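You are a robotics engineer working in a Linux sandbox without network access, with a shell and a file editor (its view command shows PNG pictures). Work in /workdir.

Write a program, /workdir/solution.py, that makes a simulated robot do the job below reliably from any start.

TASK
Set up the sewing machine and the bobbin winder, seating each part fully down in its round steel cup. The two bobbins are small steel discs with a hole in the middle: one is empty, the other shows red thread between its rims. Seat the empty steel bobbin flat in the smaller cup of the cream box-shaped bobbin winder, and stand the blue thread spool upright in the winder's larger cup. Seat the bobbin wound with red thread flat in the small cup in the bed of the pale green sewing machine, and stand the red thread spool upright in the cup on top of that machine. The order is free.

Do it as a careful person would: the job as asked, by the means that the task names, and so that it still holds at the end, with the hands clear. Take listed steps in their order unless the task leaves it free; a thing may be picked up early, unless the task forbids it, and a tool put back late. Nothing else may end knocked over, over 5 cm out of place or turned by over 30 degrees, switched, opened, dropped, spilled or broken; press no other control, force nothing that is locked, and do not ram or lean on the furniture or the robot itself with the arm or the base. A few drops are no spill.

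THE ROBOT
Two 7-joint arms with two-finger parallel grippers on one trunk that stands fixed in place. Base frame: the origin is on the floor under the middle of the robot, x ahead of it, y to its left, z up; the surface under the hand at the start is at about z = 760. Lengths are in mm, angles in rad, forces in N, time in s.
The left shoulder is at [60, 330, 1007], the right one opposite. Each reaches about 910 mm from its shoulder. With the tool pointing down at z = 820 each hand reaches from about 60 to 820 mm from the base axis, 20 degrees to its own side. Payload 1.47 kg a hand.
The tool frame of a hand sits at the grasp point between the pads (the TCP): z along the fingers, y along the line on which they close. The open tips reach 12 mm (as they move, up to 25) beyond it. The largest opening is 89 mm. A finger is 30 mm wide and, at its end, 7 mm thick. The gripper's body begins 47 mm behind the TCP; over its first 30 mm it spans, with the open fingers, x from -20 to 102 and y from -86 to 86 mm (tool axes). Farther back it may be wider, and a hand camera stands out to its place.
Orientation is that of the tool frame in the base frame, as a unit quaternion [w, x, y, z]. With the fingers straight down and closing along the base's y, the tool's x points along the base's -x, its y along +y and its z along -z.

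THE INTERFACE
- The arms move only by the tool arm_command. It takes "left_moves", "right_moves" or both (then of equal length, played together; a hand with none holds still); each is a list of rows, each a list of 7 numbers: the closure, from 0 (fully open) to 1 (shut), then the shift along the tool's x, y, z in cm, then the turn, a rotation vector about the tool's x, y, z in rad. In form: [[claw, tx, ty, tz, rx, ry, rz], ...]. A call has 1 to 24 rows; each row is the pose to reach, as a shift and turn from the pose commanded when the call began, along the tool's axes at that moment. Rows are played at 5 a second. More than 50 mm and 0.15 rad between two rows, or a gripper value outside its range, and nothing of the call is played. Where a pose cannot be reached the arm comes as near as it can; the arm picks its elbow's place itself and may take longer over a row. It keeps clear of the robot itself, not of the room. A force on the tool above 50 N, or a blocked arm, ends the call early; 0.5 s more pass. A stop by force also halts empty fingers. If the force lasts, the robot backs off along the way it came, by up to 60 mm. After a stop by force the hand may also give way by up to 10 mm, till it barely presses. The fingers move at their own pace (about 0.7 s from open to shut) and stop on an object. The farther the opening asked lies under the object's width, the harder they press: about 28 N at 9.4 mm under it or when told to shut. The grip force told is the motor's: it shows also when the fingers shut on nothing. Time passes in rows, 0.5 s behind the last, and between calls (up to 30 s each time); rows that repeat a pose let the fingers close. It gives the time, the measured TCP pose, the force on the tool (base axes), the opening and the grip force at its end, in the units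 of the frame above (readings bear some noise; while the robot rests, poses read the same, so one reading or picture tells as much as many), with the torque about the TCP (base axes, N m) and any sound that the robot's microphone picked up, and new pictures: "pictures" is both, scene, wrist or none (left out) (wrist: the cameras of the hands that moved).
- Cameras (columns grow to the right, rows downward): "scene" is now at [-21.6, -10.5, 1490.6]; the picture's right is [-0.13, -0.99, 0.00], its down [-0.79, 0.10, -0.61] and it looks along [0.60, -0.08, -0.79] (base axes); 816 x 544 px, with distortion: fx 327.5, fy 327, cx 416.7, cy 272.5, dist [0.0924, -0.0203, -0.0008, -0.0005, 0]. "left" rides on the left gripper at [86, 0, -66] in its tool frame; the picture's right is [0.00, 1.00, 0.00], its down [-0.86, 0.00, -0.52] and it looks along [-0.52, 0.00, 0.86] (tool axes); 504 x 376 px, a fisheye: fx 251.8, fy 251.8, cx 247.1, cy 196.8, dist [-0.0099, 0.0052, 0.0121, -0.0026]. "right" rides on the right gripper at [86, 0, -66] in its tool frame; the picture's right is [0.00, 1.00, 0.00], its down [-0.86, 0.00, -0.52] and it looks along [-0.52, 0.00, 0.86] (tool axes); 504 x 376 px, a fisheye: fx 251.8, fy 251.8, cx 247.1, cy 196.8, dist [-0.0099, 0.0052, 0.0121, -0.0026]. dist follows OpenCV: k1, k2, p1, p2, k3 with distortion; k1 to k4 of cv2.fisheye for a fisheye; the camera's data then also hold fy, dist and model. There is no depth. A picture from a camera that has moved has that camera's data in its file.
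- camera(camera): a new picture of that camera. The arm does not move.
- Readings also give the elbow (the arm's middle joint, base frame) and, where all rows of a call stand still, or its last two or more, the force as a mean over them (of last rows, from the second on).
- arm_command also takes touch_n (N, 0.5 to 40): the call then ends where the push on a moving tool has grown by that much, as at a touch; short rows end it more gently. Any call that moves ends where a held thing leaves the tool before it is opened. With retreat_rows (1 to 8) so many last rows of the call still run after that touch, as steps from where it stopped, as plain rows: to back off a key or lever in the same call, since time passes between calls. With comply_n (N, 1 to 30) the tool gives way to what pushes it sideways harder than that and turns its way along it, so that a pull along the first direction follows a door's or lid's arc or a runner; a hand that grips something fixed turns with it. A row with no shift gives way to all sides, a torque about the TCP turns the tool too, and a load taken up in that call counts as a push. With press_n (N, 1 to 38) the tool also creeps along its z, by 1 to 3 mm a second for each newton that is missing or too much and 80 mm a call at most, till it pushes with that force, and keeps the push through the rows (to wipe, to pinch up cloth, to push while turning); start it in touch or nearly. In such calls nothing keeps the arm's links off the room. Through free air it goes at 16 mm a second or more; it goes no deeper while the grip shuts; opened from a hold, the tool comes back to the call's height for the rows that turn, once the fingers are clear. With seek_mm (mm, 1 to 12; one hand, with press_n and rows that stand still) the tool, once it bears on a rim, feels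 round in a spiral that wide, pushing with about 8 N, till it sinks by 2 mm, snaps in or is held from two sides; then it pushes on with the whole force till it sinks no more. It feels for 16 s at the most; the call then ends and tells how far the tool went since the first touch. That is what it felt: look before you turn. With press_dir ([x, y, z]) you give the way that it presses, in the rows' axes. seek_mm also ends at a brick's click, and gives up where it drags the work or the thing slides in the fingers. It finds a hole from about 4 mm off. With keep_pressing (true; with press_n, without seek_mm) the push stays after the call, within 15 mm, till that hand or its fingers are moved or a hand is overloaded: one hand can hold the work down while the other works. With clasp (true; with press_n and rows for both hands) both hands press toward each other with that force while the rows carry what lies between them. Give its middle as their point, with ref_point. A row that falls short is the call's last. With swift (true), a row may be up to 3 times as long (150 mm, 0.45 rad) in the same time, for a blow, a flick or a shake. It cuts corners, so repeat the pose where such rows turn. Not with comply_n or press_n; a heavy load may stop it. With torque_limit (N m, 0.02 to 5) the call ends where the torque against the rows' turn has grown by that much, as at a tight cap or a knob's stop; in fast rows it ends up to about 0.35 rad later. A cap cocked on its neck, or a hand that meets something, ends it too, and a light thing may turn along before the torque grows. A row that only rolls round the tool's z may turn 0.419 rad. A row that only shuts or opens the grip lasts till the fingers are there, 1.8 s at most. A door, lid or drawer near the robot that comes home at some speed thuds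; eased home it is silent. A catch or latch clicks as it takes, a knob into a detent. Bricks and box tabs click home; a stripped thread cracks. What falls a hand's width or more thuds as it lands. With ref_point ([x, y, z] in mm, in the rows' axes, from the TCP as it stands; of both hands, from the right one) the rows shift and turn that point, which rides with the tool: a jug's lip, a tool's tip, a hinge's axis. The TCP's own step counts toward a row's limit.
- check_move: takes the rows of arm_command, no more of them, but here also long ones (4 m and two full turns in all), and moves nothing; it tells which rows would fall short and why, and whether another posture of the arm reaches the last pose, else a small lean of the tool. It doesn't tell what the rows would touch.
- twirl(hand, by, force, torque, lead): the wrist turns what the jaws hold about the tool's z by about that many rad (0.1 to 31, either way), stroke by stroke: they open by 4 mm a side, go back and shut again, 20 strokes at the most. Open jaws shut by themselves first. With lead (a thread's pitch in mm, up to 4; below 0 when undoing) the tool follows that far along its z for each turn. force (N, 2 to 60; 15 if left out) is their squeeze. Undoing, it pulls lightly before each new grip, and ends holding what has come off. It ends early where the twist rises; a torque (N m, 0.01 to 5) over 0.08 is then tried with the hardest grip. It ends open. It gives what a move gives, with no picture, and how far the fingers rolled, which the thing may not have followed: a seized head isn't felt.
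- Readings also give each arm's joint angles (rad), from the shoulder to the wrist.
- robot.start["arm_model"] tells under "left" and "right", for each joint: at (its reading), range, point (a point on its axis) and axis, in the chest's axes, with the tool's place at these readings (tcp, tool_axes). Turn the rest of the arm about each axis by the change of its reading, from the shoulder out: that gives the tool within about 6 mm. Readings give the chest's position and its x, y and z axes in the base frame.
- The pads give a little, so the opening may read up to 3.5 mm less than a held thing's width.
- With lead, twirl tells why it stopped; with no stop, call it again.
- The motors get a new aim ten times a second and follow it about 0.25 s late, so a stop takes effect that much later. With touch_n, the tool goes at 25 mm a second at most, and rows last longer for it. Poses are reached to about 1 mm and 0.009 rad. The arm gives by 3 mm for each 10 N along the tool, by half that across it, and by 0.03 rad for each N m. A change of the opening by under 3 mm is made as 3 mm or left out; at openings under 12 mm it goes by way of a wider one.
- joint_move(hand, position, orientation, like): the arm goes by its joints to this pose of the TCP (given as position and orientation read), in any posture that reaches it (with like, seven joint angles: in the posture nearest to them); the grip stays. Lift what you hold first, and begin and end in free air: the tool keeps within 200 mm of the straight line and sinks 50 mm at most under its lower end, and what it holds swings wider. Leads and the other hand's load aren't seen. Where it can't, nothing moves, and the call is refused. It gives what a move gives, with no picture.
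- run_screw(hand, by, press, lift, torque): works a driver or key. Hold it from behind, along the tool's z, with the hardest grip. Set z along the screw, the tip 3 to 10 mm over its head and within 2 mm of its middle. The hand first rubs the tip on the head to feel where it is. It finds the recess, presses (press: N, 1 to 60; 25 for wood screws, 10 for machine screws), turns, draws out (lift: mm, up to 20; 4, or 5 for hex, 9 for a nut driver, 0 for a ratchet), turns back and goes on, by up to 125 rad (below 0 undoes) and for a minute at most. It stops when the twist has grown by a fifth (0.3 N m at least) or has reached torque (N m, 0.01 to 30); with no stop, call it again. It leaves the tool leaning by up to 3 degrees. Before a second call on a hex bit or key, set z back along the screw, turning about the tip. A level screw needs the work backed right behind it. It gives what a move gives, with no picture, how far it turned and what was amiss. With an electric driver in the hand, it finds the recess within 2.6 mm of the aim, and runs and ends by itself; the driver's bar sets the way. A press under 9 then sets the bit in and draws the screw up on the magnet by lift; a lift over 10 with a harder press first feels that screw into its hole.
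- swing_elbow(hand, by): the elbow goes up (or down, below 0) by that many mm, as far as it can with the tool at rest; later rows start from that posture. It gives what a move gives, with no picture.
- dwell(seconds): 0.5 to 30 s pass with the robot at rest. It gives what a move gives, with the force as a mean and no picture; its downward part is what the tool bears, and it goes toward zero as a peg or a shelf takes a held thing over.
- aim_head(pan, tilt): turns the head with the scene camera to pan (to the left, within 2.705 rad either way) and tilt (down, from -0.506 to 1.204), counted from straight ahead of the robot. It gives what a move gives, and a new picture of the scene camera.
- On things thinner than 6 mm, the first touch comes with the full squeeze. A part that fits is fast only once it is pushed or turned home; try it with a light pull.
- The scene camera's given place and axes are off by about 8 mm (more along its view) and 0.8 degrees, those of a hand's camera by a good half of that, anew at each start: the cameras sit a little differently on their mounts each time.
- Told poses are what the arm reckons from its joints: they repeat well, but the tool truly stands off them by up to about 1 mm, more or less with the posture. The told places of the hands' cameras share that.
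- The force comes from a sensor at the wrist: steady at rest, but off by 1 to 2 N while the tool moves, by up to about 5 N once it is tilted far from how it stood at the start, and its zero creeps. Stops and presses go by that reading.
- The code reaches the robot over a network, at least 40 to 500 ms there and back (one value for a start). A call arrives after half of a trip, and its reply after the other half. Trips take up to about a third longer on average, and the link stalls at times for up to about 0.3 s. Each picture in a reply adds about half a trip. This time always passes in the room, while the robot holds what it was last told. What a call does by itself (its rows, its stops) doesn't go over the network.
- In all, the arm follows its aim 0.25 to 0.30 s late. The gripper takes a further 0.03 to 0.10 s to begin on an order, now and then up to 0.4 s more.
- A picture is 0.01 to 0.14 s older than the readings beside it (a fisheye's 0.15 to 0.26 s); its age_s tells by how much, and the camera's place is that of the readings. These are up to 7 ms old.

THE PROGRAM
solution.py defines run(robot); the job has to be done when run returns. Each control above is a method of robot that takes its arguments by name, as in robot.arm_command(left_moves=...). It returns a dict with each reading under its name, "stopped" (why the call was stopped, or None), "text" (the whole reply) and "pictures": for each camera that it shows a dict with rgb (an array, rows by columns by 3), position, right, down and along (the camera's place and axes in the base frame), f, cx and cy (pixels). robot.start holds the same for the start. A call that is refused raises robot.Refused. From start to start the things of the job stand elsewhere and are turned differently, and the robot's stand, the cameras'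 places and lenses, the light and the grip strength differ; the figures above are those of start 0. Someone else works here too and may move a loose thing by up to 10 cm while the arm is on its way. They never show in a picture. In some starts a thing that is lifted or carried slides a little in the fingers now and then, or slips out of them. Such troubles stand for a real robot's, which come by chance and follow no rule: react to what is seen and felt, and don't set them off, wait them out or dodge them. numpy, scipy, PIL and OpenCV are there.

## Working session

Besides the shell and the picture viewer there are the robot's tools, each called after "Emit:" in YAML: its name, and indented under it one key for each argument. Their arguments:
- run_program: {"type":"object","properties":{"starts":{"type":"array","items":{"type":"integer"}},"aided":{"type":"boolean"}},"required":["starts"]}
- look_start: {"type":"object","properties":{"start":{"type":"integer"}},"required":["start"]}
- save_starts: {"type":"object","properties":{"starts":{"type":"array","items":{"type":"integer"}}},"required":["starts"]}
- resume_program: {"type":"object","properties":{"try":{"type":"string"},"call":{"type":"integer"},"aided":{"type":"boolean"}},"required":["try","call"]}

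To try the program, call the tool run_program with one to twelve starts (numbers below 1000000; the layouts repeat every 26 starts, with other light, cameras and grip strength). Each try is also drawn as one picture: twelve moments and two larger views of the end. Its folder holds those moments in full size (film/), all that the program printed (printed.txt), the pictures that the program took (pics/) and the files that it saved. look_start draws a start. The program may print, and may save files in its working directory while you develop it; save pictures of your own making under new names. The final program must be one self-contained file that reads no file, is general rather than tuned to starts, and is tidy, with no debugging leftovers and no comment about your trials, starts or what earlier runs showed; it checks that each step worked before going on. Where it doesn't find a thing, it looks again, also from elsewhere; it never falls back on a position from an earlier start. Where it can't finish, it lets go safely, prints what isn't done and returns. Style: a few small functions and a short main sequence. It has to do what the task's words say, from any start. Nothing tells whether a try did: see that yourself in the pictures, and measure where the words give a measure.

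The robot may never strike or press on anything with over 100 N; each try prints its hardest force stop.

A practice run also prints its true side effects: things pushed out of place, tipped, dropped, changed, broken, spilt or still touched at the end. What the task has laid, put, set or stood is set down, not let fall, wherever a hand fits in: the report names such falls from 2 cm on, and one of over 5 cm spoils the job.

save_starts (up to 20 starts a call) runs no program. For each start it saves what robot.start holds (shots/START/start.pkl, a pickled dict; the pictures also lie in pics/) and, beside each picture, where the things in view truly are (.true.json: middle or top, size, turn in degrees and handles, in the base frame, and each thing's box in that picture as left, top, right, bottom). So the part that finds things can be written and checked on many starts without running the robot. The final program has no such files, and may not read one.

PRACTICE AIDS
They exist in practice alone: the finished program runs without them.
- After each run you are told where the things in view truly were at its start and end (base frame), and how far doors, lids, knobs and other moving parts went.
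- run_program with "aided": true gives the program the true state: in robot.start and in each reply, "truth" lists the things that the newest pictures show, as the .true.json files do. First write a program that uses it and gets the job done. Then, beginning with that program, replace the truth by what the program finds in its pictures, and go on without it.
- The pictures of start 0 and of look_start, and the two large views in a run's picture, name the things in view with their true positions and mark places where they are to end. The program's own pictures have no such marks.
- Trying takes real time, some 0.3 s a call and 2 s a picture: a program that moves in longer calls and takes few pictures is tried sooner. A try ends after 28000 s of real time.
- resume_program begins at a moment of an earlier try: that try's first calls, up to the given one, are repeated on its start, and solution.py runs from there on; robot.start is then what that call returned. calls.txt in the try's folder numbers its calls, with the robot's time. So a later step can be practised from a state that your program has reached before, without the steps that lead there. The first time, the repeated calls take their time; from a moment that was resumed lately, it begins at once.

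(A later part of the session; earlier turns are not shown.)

View /workdir/runs/034_start107/film.png

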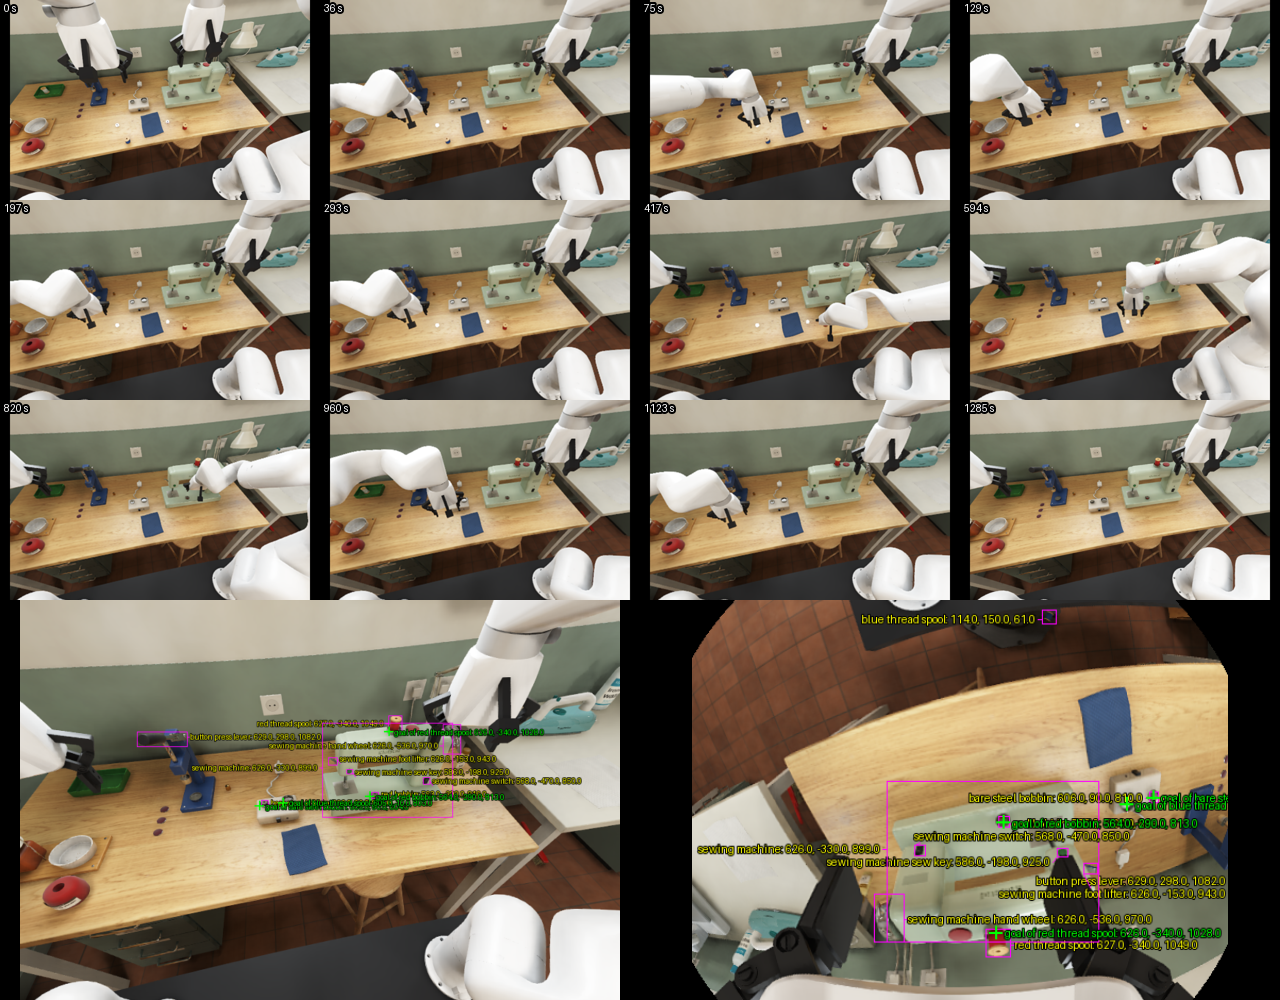

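```bash
cd /workdir && python3 - <<'E'
import cv2,numpy as np
n=['066','072','081','091','093','102','110','117']
ims=[cv2.imread(f'/workdir/runs/034_start107/pics/{k}_left.png') for k in n]
for k,i in zip(n,ims): cv2.putText(i,k,(5,20),0,0.7,(0,255,255),2)
cv2.imwrite('/workdir/dev/o.png',np.vstack([np.hstack(ims[:4]),np.hstack(ims[4:])]))
E
```

```text
(no output)
```

View /workdir/dev/o.png

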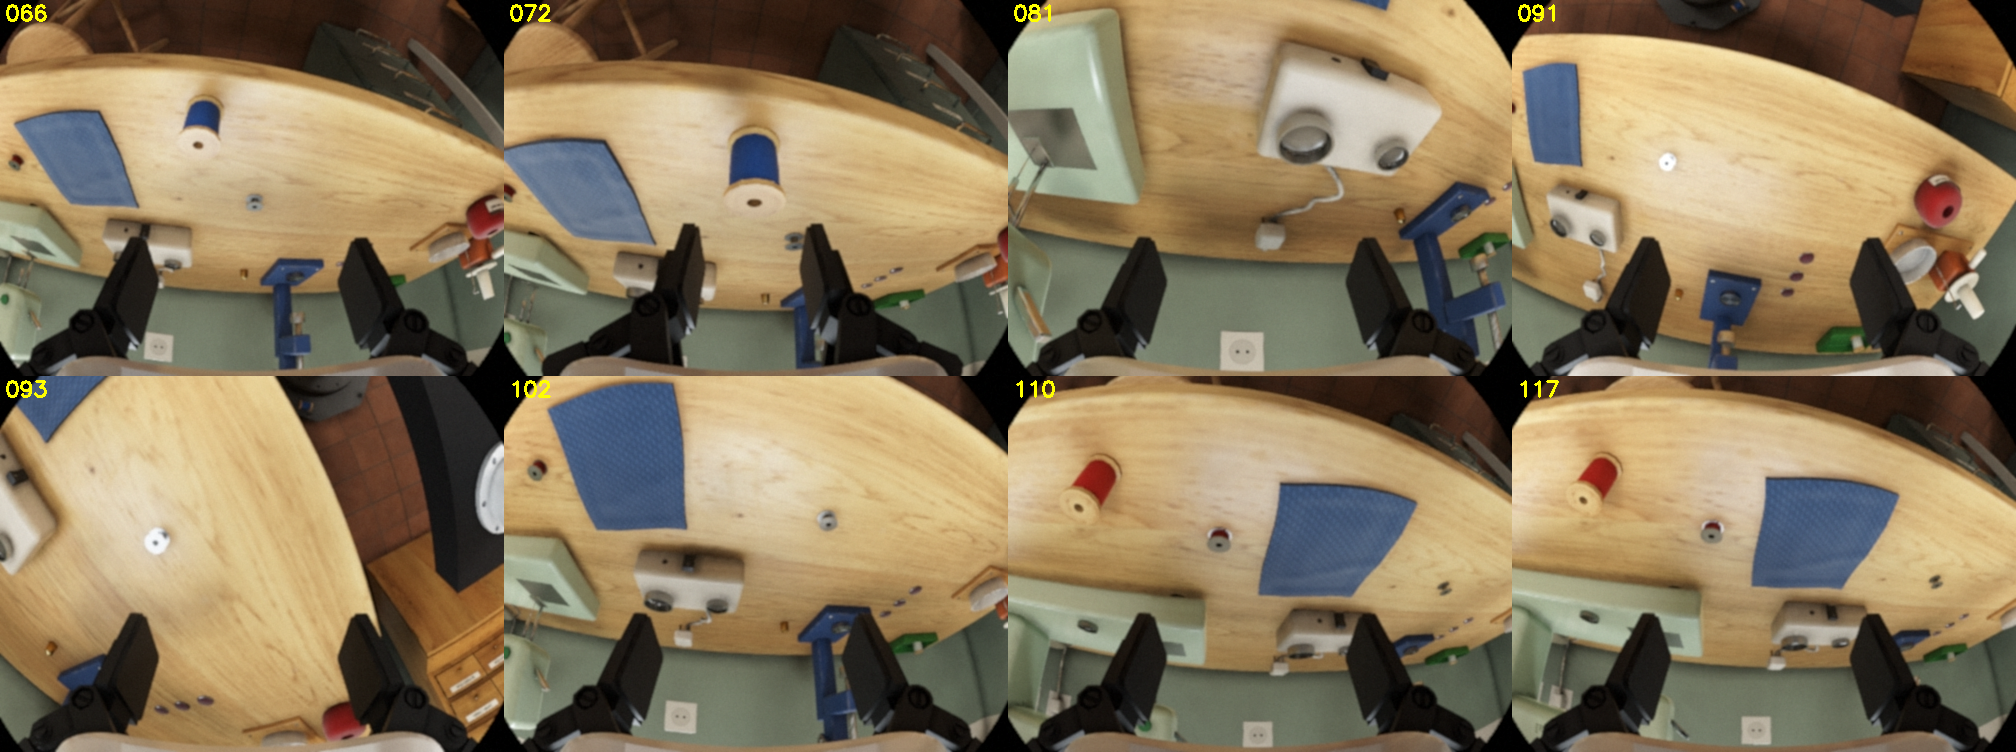

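Emit:
run_program:
  starts: [126,127,128,129,130,131]

```text
start 126: the program ran to its end; ended at 1247 s after 574 calls; force stops 0; side effects: none; picture: runs/035_start126/film.png
truly, at the start (base frame, mm): bare steel bobbin middle [504.0, 207.0, 766.0], turned 14.0 degrees; bobbin winder's chuck top [605.0, 90.0, 804.0], turned -90.0 degrees; blue thread spool middle [464.0, 358.0, 781.0], turned -40.0 degrees; bobbin winder's spool cup top [605.0, 10.0, 803.0], turned -90.0 degrees; red bobbin middle [436.0, -109.0, 766.0], turned 133.0 degrees; sewing machine's bobbin cup top [564.0, -290.0, 813.0], turned -90.0 degrees; red thread spool middle [448.0, -480.0, 781.0], turned -164.0 degrees; sewing machine's spool cup top [626.0, -340.0, 1028.0], turned -90.0 degrees; button press lever middle [629.0, 298.0, 1082.0], turned to 0.0 degrees (shut 0.0, open 66.0); sewing machine sew key middle [586.0, -198.0, 925.0], slid to -0.0 (shut 0.0, open 2.0)
truly, at the end (base frame, mm): bare steel bobbin middle [606.0, 90.0, 810.0], turned 33.0 degrees; bobbin winder's chuck top [605.0, 90.0, 804.0], turned -90.0 degrees; blue thread spool middle [605.0, 10.0, 824.0], turned -42.0 degrees; bobbin winder's spool cup top [605.0, 10.0, 803.0], turned -90.0 degrees; red bobbin middle [565.0, -290.0, 819.0], turned 136.0 degrees; sewing machine's bobbin cup top [564.0, -290.0, 813.0], turned -90.0 degrees; red thread spool middle [627.0, -341.0, 1049.0], turned -123.0 degrees; sewing machine's spool cup top [626.0, -340.0, 1028.0], turned -90.0 degrees; button press lever middle [629.0, 298.0, 1082.0], turned to 0.0 degrees (shut 0.0, open 66.0); sewing machine sew key middle [586.0, -198.0, 925.0], slid to -0.0 (shut 0.0, open 2.0); sewing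 machine hand wheel middle [626.0, -536.0, 970.0], turned to 0.0 degrees (shut 0.0, open 180.0); sewing machine foot lifter middle [626.0, -152.0, 943.0], turned to 40.0 degrees (shut 0.0, open 40.0); sewing machine middle [626.0, -330.0, 899.0], turned -90.0 degrees; sewing machine switch middle [568.0, -470.0, 850.0], turned to -7.0 degrees (shut -7.0, open 7.0); sewing machine needle bar middle [614.0, -198.0, 880.0], slid to 0.3 (shut 0.0, open 15.0)
truly, parts that move: button press lever turns from 0 (shut) to 66 (open) degrees: 0 at the start, 0 to 0 on the way, 0 at the end; sewing machine sew key slides from 0 (shut) to 2 (open) mm: -0 at the start, -0 to -0 on the way, -0 at the end; sewing machine hand wheel turns from 0 (shut) to 180 (open) degrees: -0 at the start, -0 to -0 on the way, 0 at the end; sewing machine foot lifter turns from 0 (shut) to 40 (open) degrees: 40 at the start, 40 to 40 on the way, 40 at the end; sewing machine switch turns from -7 (shut) to 7 (open) degrees: -7 at the start, -7 to -7 on the way, -7 at the end; sewing machine needle bar slides from 0 (shut) to 15 (open) mm: 0.3 at the start, 0.3 to 0.3 on the way, 0.3 at the end; bobbin winder spindle turns from 0 (shut) to 90 (open) degrees: -0 at the start, -0 to -0 on the way, -0 at the end; bobbin winder switch turns from -7 (shut) to 7 (open) degrees: -7 at the start, -7 to -7 on the way, -7 at the end
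red thread spool: it slipped out of the fingers
red thread spool: it slipped out of the fingers
red thread spool: it slipped out of the fingers
red thread spool: it slipped out of the fingers
empty bobbin: it slipped out of the fingers
All four parts are seated.

start 127: the program ran to its end; ended at 649 s after 325 calls; force stops 0; side effects: none; picture: runs/035_start127/film.png
truly, at the start (base frame, mm): bare steel bobbin middle [502.0, 181.0, 766.0], turned -128.0 degrees; bobbin winder's chuck top [655.0, 90.0, 804.0], turned -90.0 degrees; blue thread spool middle [521.0, 285.0, 781.0], turned 7.0 degrees; bobbin winder's spool cup top [655.0, 10.0, 803.0], turned -90.0 degrees; red bobbin middle [458.0, -169.0, 766.0], turned -5.0 degrees; sewing machine's bobbin cup top [614.0, -290.0, 813.0], turned -90.0 degrees; red thread spool middle [413.0, -196.0, 781.0], turned 84.0 degrees; sewing machine's spool cup top [676.0, -340.0, 1028.0], turned -90.0 degrees
truly, at the end (base frame, mm): bare steel bobbin middle [655.0, 91.0, 810.0], turned -130.0 degrees; bobbin winder's chuck top [655.0, 90.0, 804.0], turned -90.0 degrees; blue thread spool middle [656.0, 10.0, 824.0], turned 4.0 degrees; bobbin winder's spool cup top [655.0, 10.0, 803.0], turned -90.0 degrees; red bobbin middle [614.0, -291.0, 819.0], turned -3.0 degrees; sewing machine's bobbin cup top [614.0, -290.0, 813.0], turned -90.0 degrees; red thread spool middle [677.0, -340.0, 1049.0], turned 82.0 degrees; sewing machine's spool cup top [676.0, -340.0, 1028.0], turned -90.0 degrees; button press lever middle [679.0, 298.0, 1082.0], turned to 0.0 degrees (shut 0.0, open 66.0); sewing machine sew key middle [636.0, -198.0, 925.0], slid to -0.0 (shut 0.0, open 2.0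)
truly, parts that move: button press lever turns from 0 (shut) to 66 (open) degrees: 0 at the start, 0 to 0 on the way, 0 at the end; sewing machine sew key slides from 0 (shut) to 2 (open) mm: -0 at the start, -0 to -0 on the way, -0 at the end; bobbin winder switch turns from -7 (shut) to 7 (open) degrees: -7 at the start, -7 to -7 on the way, -7 at the end; bobbin winder spindle turns from 0 (shut) to 90 (open) degrees: -0 at the start, -0 to -0 on the way, 0 at the end; button press ram slides from 0 (shut) to 76 (open) mm: 0 at the start, 0 to 0 on the way, 0 at the end; wool winder crank turns from 0 (shut) to 180 (open) degrees: 0 at the start, 0 to 0 on the way, 0 at the end; wool winder spindle turns from 0 (shut) to 90 (open) degrees: 0 at the start, 0 to 0 on the way, 0 at the end; sewing machine foot lifter turns from 0 (shut) to 40 (open) degrees: 40 at the start, 40 to 40 on the way, 40 at the end
red thread spool: it is no longer where it was seen
All four parts are seated.

start 128: the program ran to its end; ended at 520 s after 291 calls; force stops 0; side effects: none; picture: runs/035_start128/film.png
truly, at the start (base frame, mm): bare steel bobbin middle [463.0, 161.0, 766.0], turned 23.0 degrees; bobbin winder's chuck top [605.0, 90.0, 804.0], turned -90.0 degrees; blue thread spool middle [473.0, 300.0, 781.0], turned -97.0 degrees; bobbin winder's spool cup top [605.0, 10.0, 803.0], turned -90.0 degrees; red bobbin middle [411.0, -167.0, 766.0], turned -142.0 degrees; sewing machine's bobbin cup top [564.0, -290.0, 813.0], turned -90.0 degrees; red thread spool middle [498.0, -468.0, 781.0], turned 82.0 degrees; sewing machine's spool cup top [626.0, -340.0, 1028.0], turned -90.0 degrees; button press lever middle [629.0, 298.0,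 1082.0], turned to 0.0 degrees (shut 0.0, open 66.0); sewing machine foot lifter middle [626.0, -152.0, 943.0], turned to 40.0 degrees (shut 0.0, open 40.0); sewing machine sew key middle [586.0, -198.0, 925.0], slid to -0.0 (shut 0.0, open 2.0)
truly, at the end (base frame, mm): bare steel bobbin middle [605.0, 90.0, 810.0], turned 28.0 degrees; bobbin winder's chuck top [605.0, 90.0, 804.0], turned -90.0 degrees; blue thread spool middle [604.0, 10.0, 824.0], turned -97.0 degrees; bobbin winder's spool cup top [605.0, 10.0, 803.0], turned -90.0 degrees; red bobbin middle [564.0, -289.0, 819.0], turned -140.0 degrees; sewing machine's bobbin cup top [564.0, -290.0, 813.0], turned -90.0 degrees; red thread spool middle [625.0, -340.0, 1049.0], turned 83.0 degrees; sewing machine's spool cup top [626.0, -340.0, 1028.0], turned -90.0 degrees; button press lever middle [629.0, 298.0, 1082.0], turned to 0.0 degrees (shut 0.0, open 66.0); sewing machine sew key middle [586.0, -198.0, 925.0], slid to -0.0 (shut 0.0, open 2.0); sewing machine hand wheel middle [626.0, -536.0, 970.0], turned to -0.0 degrees (shut 0.0, open 180.0); sewing machine foot lifter middle [626.0, -152.0, 943.0], turned to 40.0 degrees (shut 0.0, open 40.0); sewing machine middle [626.0, -330.0, 899.0], turned -90.0 degrees; sewing machine switch middle [568.0, -470.0, 850.0], turned to -7.0 degrees (shut -7.0, open 7.0)
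truly, parts that move: button press lever turns from 0 (shut) to 66 (open) degrees: 0 at the start, 0 to 0 on the way, 0 at the end; sewing machine foot lifter turns from 0 (shut) to 40 (open) degrees: 40 at the start, 40 to 40 on the way, 40 at the end; sewing machine sew key slides from 0 (shut) to 2 (open) mm: -0 at the start, -0 to -0 on the way, -0 at the end; sewing machine hand wheel turns from 0 (shut) to 180 (open) degrees: -0 at the start, -0 to -0 on the way, -0 at the end; sewing machine switch turns from -7 (shut) to 7 (open) degrees: -7 at the start, -7 to -7 on the way, -7 at the end; bobbin winder spindle turns from 0 (shut) to 90 (open) degrees: -0 at the start, -0 to -0 on the way, 0 at the end; bobbin winder switch turns from -7 (shut) to 7 (open) degrees: -7 at the start, -7 to -7 on the way, -7 at the end; button press ram slides from 0 (shut) to 76 (open) mm: 0 at the start, 0 to 0 on the way, 0 at the end
All four parts are seated.

start 129: the program ran to its end; ended at 529 s after 291 calls; force stops 0; side effects: none; picture: runs/035_start129/film.png
truly, at the start (base frame, mm): bare steel bobbin middle [443.0, 158.0, 766.0], turned -169.0 degrees; bobbin winder's chuck top [605.0, 90.0, 804.0], turned -90.0 degrees; blue thread spool middle [376.0, 81.0, 781.0], turned -54.0 degrees; bobbin winder's spool cup top [605.0, 10.0, 803.0], turned -90.0 degrees; red bobbin middle [416.0, -280.0, 766.0], turned -6.0 degrees; sewing machine's bobbin cup top [564.0, -290.0, 813.0], turned -90.0 degrees; red thread spool middle [448.0, -191.0, 781.0], turned 158.0 degrees; sewing machine's spool cup top [626.0, -340.0, 1028.0], turned -90.0 degrees; button press lever middle [629.0, 298.0, 1082.0], turned to 0.0 degrees (shut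 0.0, open 66.0)
truly, at the end (base frame, mm): bare steel bobbin middle [606.0, 90.0, 810.0], turned -169.0 degrees; bobbin winder's chuck top [605.0, 90.0, 804.0], turned -90.0 degrees; blue thread spool middle [605.0, 9.0, 824.0], turned -55.0 degrees; bobbin winder's spool cup top [605.0, 10.0, 803.0], turned -90.0 degrees; red bobbin middle [565.0, -290.0, 819.0], turned -4.0 degrees; sewing machine's bobbin cup top [564.0, -290.0, 813.0], turned -90.0 degrees; red thread spool middle [625.0, -341.0, 1049.0], turned 158.0 degrees; sewing machine's spool cup top [626.0, -340.0, 1028.0], turned -90.0 degrees; button press lever middle [629.0, 298.0, 1082.0], turned to 0.0 degrees (shut 0.0, open 66.0); sewing machine sew key middle [586.0, -198.0, 925.0], slid to -0.0 (shut 0.0, open 2.0); sewing machine hand wheel middle [626.0, -536.0, 970.0], turned to 0.0 degrees (shut 0.0, open 180.0); sewing machine foot lifter middle [626.0, -153.0, 943.0], turned to 40.0 degrees (shut 0.0, open 40.0); sewing machine middle [626.0, -330.0, 899.0], turned -90.0 degrees; sewing machine switch middle [568.0, -470.0, 850.0], turned to -7.0 degrees (shut -7.0, open 7.0)
truly, parts that move: button press lever turns from 0 (shut) to 66 (open) degrees: 0 at the start, 0 to 0 on the way, 0 at the end; sewing machine sew key slides from 0 (shut) to 2 (open) mm: -0 at the start, -0 to -0 on the way, -0 at the end; sewing machine hand wheel turns from 0 (shut) to 180 (open) degrees: 0 at the start, 0 to 0 on the way, 0 at the end; sewing machine foot lifter turns from 0 (shut) to 40 (open) degrees: 40 at the start, 40 to 40 on the way, 40 at the end; sewing machine switch turns from -7 (shut) to 7 (open) degrees: -7 at the start, -7 to -7 on the way, -7 at the end; bobbin winder spindle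 turns from 0 (shut) to 90 (open) degrees: -0 at the start, -0 to -0 on the way, -0 at the end; bobbin winder switch turns from -7 (shut) to 7 (open) degrees: -7 at the start, -7 to -7 on the way, -7 at the end; button press ram slides from 0 (shut) to 76 (open) mm: 0 at the start, 0 to 0 on the way, 0 at the end
All four parts are seated.

start 130: the program ran to its end; ended at 559 s after 327 calls; force stops 0; side effects: none; picture: runs/035_start130/film.png
truly, at the start (base frame, mm): bare steel bobbin middle [495.0, 136.0, 766.0], turned 67.0 degrees; bobbin winder's chuck top [605.0, 140.0, 804.0], turned -90.0 degrees; blue thread spool middle [516.0, 274.0, 781.0], turned -16.0 degrees; bobbin winder's spool cup top [605.0, 60.0, 803.0], turned -90.0 degrees; red bobbin middle [432.0, -97.0, 766.0], turned -134.0 degrees; sewing machine's bobbin cup top [564.0, -240.0, 813.0], turned -90.0 degrees; red thread spool middle [340.0, -429.0, 781.0], turned -85.0 degrees; sewing machine's spool cup top [626.0, -290.0, 1028.0], turned -90.0 degrees; button press lever middle [629.0, 348.0, 1082.0], turned to 0.0 degrees (shut 0.0, open 66.0)
truly, at the end (base frame, mm): bare steel bobbin middle [604.0, 141.0, 810.0], turned 71.0 degrees; bobbin winder's chuck top [605.0, 140.0, 804.0], turned -90.0 degrees; blue thread spool middle [605.0, 60.0, 824.0], turned -17.0 degrees; bobbin winder's spool cup top [605.0, 60.0, 803.0], turned -90.0 degrees; red bobbin middle [564.0, -240.0, 819.0], turned -128.0 degrees; sewing machine's bobbin cup top [564.0, -240.0, 813.0], turned -90.0 degrees; red thread spool middle [625.0, -290.0, 1049.0], turned -78.0 degrees; sewing machine's spool cup top [626.0, -290.0, 1028.0], turned -90.0 degrees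; button press lever middle [629.0, 348.0, 1082.0], turned to 0.0 degrees (shut 0.0, open 66.0); sewing machine hand wheel middle [626.0, -486.0, 970.0], turned to -0.0 degrees (shut 0.0, open 180.0); sewing machine sew key middle [586.0, -148.0, 925.0], slid to -0.0 (shut 0.0, open 2.0); sewing machine switch middle [568.0, -420.0, 850.0], turned to -7.0 degrees (shut -7.0, open 7.0); sewing machine middle [626.0, -280.0, 899.0], turned -90.0 degrees
truly, parts that move: button press lever turns from 0 (shut) to 66 (open) degrees: 0 at the start, 0 to 0 on the way, 0 at the end; sewing machine hand wheel turns from 0 (shut) to 180 (open) degrees: -0 at the start, -0 to -0 on the way, -0 at the end; sewing machine sew key slides from 0 (shut) to 2 (open) mm: -0 at the start, -0 to -0 on the way, -0 at the end; sewing machine switch turns from -7 (shut) to 7 (open) degrees: -7 at the start, -7 to -7 on the way, -7 at the end; bobbin winder spindle turns from 0 (shut) to 90 (open) degrees: -0 at the start, -0 to -0 on the way, 0 at the end; bobbin winder switch turns from -7 (shut) to 7 (open) degrees: -7 at the start, -7 to -7 on the way, -7 at the end; button press ram slides from 0 (shut) to 76 (open) mm: 0 at the start, 0 to 0 on the way, 0 at the end; sewing machine foot lifter turns from 0 (shut) to 40 (open) degrees: 40 at the start, 40 to 40 on the way, 40 at the end
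red thread spool: it is no longer where it was seen
All four parts are seated.

start 131: the program ran to its end; ended at 528 s after 291 calls; force stops 0; side effects: none; picture: runs/035_start131/film.png
truly, at the start (base frame, mm): bare steel bobbin middle [486.0, 126.0, 766.0], turned 92.0 degrees; bobbin winder's chuck top [605.0, 140.0, 804.0], turned -90.0 degrees; blue thread spool middle [436.0, 390.0, 781.0], turned 129.0 degrees; bobbin winder's spool cup top [605.0, 60.0, 803.0], turned -90.0 degrees; red bobbin middle [433.0, -78.0, 766.0], turned -159.0 degrees; sewing machine's bobbin cup top [564.0, -240.0, 813.0], turned -90.0 degrees; red thread spool middle [416.0, -343.0, 781.0], turned -31.0 degrees; sewing machine's spool cup top [626.0, -290.0, 1028.0], turned -90.0 degrees; sewing machine sew key middle [586.0, -148.0, 925.0], slid to -0.0 (shut 0.0, open 2.0); sewing machine foot lifter middle [626.0, -102.0, 943.0], turned to 40.0 degrees (shut 0.0, open 40.0); sewing machine needle bar middle [614.0, -148.0, 880.0], slid to 0.3 (shut 0.0, open 15.0); button press lever middle [629.0, 348.0, 1082.0], turned to 0.0 degrees (shut 0.0, open 66.0)
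truly, at the end (base frame, mm): bare steel bobbin middle [605.0, 141.0, 810.0], turned 87.0 degrees; bobbin winder's chuck top [605.0, 140.0, 804.0], turned -90.0 degrees; blue thread spool middle [605.0, 60.0, 824.0], turned 126.0 degrees; bobbin winder's spool cup top [605.0, 60.0, 803.0], turned -90.0 degrees; red bobbin middle [565.0, -240.0, 819.0], turned -165.0 degrees; sewing machine's bobbin cup top [564.0, -240.0, 813.0], turned -90.0 degrees; red thread spool middle [626.0, -291.0, 1049.0], turned -33.0 degrees; sewing machine's spool cup top [626.0, -290.0, 1028.0], turned -90.0 degrees; button press lever middle [629.0, 348.0, 1082.0], turned to 0.0 degrees (shut 0.0, open 66.0); sewing machine hand wheel middle [626.0, -486.0, 970.0], turned to 0.0 degrees (shut 0.0, open 180.0); sewing machine sew key middle [586.0, -148.0, 925.0], slid to -0.0 (shut 0.0, open 2.0); sewing machine switch middle [568.0, -420.0, 850.0], turned to -7.0 degrees (shut -7.0, open 7.0); sewing machine middle [626.0, -280.0, 899.0], turned -90.0 degrees
truly, parts that move: sewing machine sew key slides from 0 (shut) to 2 (open) mm: -0 at the start, -0 to -0 on the way, -0 at the end; sewing machine foot lifter turns from 0 (shut) to 40 (open) degrees: 40 at the start, 40 to 40 on the way, 40 at the end; sewing machine needle bar slides from 0 (shut) to 15 (open) mm: 0.3 at the start, 0.3 to 0.3 on the way, 0.3 at the end; button press lever turns from 0 (shut) to 66 (open) degrees: 0 at the start, 0 to 0 on the way, 0 at the end; sewing machine hand wheel turns from 0 (shut) to 180 (open) degrees: -0 at the start, -0 to -0 on the way, 0 at the end; sewing machine switch turns from -7 (shut) to 7 (open) degrees: -7 at the start, -7 to -7 on the way, -7 at the end; bobbin winder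 spindle turns from 0 (shut) to 90 (open) degrees: -0 at the start, -0 to -0 on the way, 0 at the end; bobbin winder switch turns from -7 (shut) to 7 (open) degrees: -7 at the start, -7 to -7 on the way, -7 at the end
All four parts are seated.
```

```bash
cd /workdir; cmp solution.py runs/035_start131/solution.py && cmp solution.py runs/032_start110/solution.py && echo same; grep -nE "open\(|pickle|truth|DEV|_say" solution.py; echo "slips:"; grep -c slipped runs/03[2-5]_start*/printed.txt | grep -v ':0' | tr '\n' ' '; echo; cat runs/03[2-5]_start*/printed.txt | sed 's/^[a-z ]*: //' | sort | uniq -c
```

```text
same
slips:
runs/032_start110/printed.txt:1 runs/032_start112/printed.txt:4 runs/033_start115/printed.txt:1 runs/033_start116/printed.txt:1 runs/033_start118/printed.txt:2 runs/033_start120/printed.txt:1 runs/034_start106/printed.txt:1 runs/034_start107/printed.txt:2 runs/035_start126/printed.txt:5 
     25 All four parts are seated.
      1 Not done: blue thread spool in the winder's larger cup
     10 it is no longer where it was seen
     18 it slipped out of the fingers
      3 it was not found within reach
```

View /workdir/runs/035_start126/film.png

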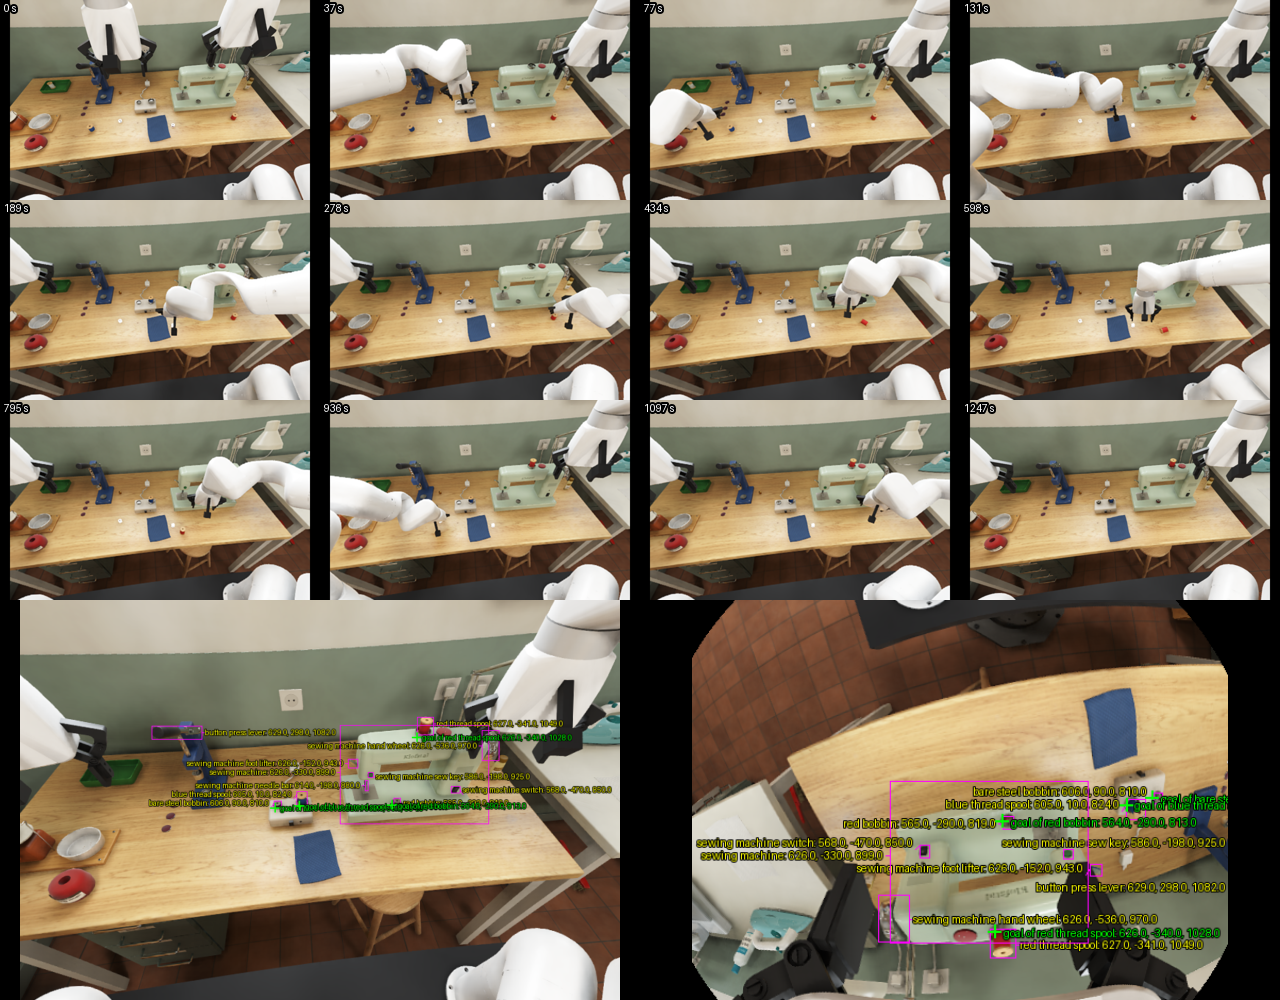

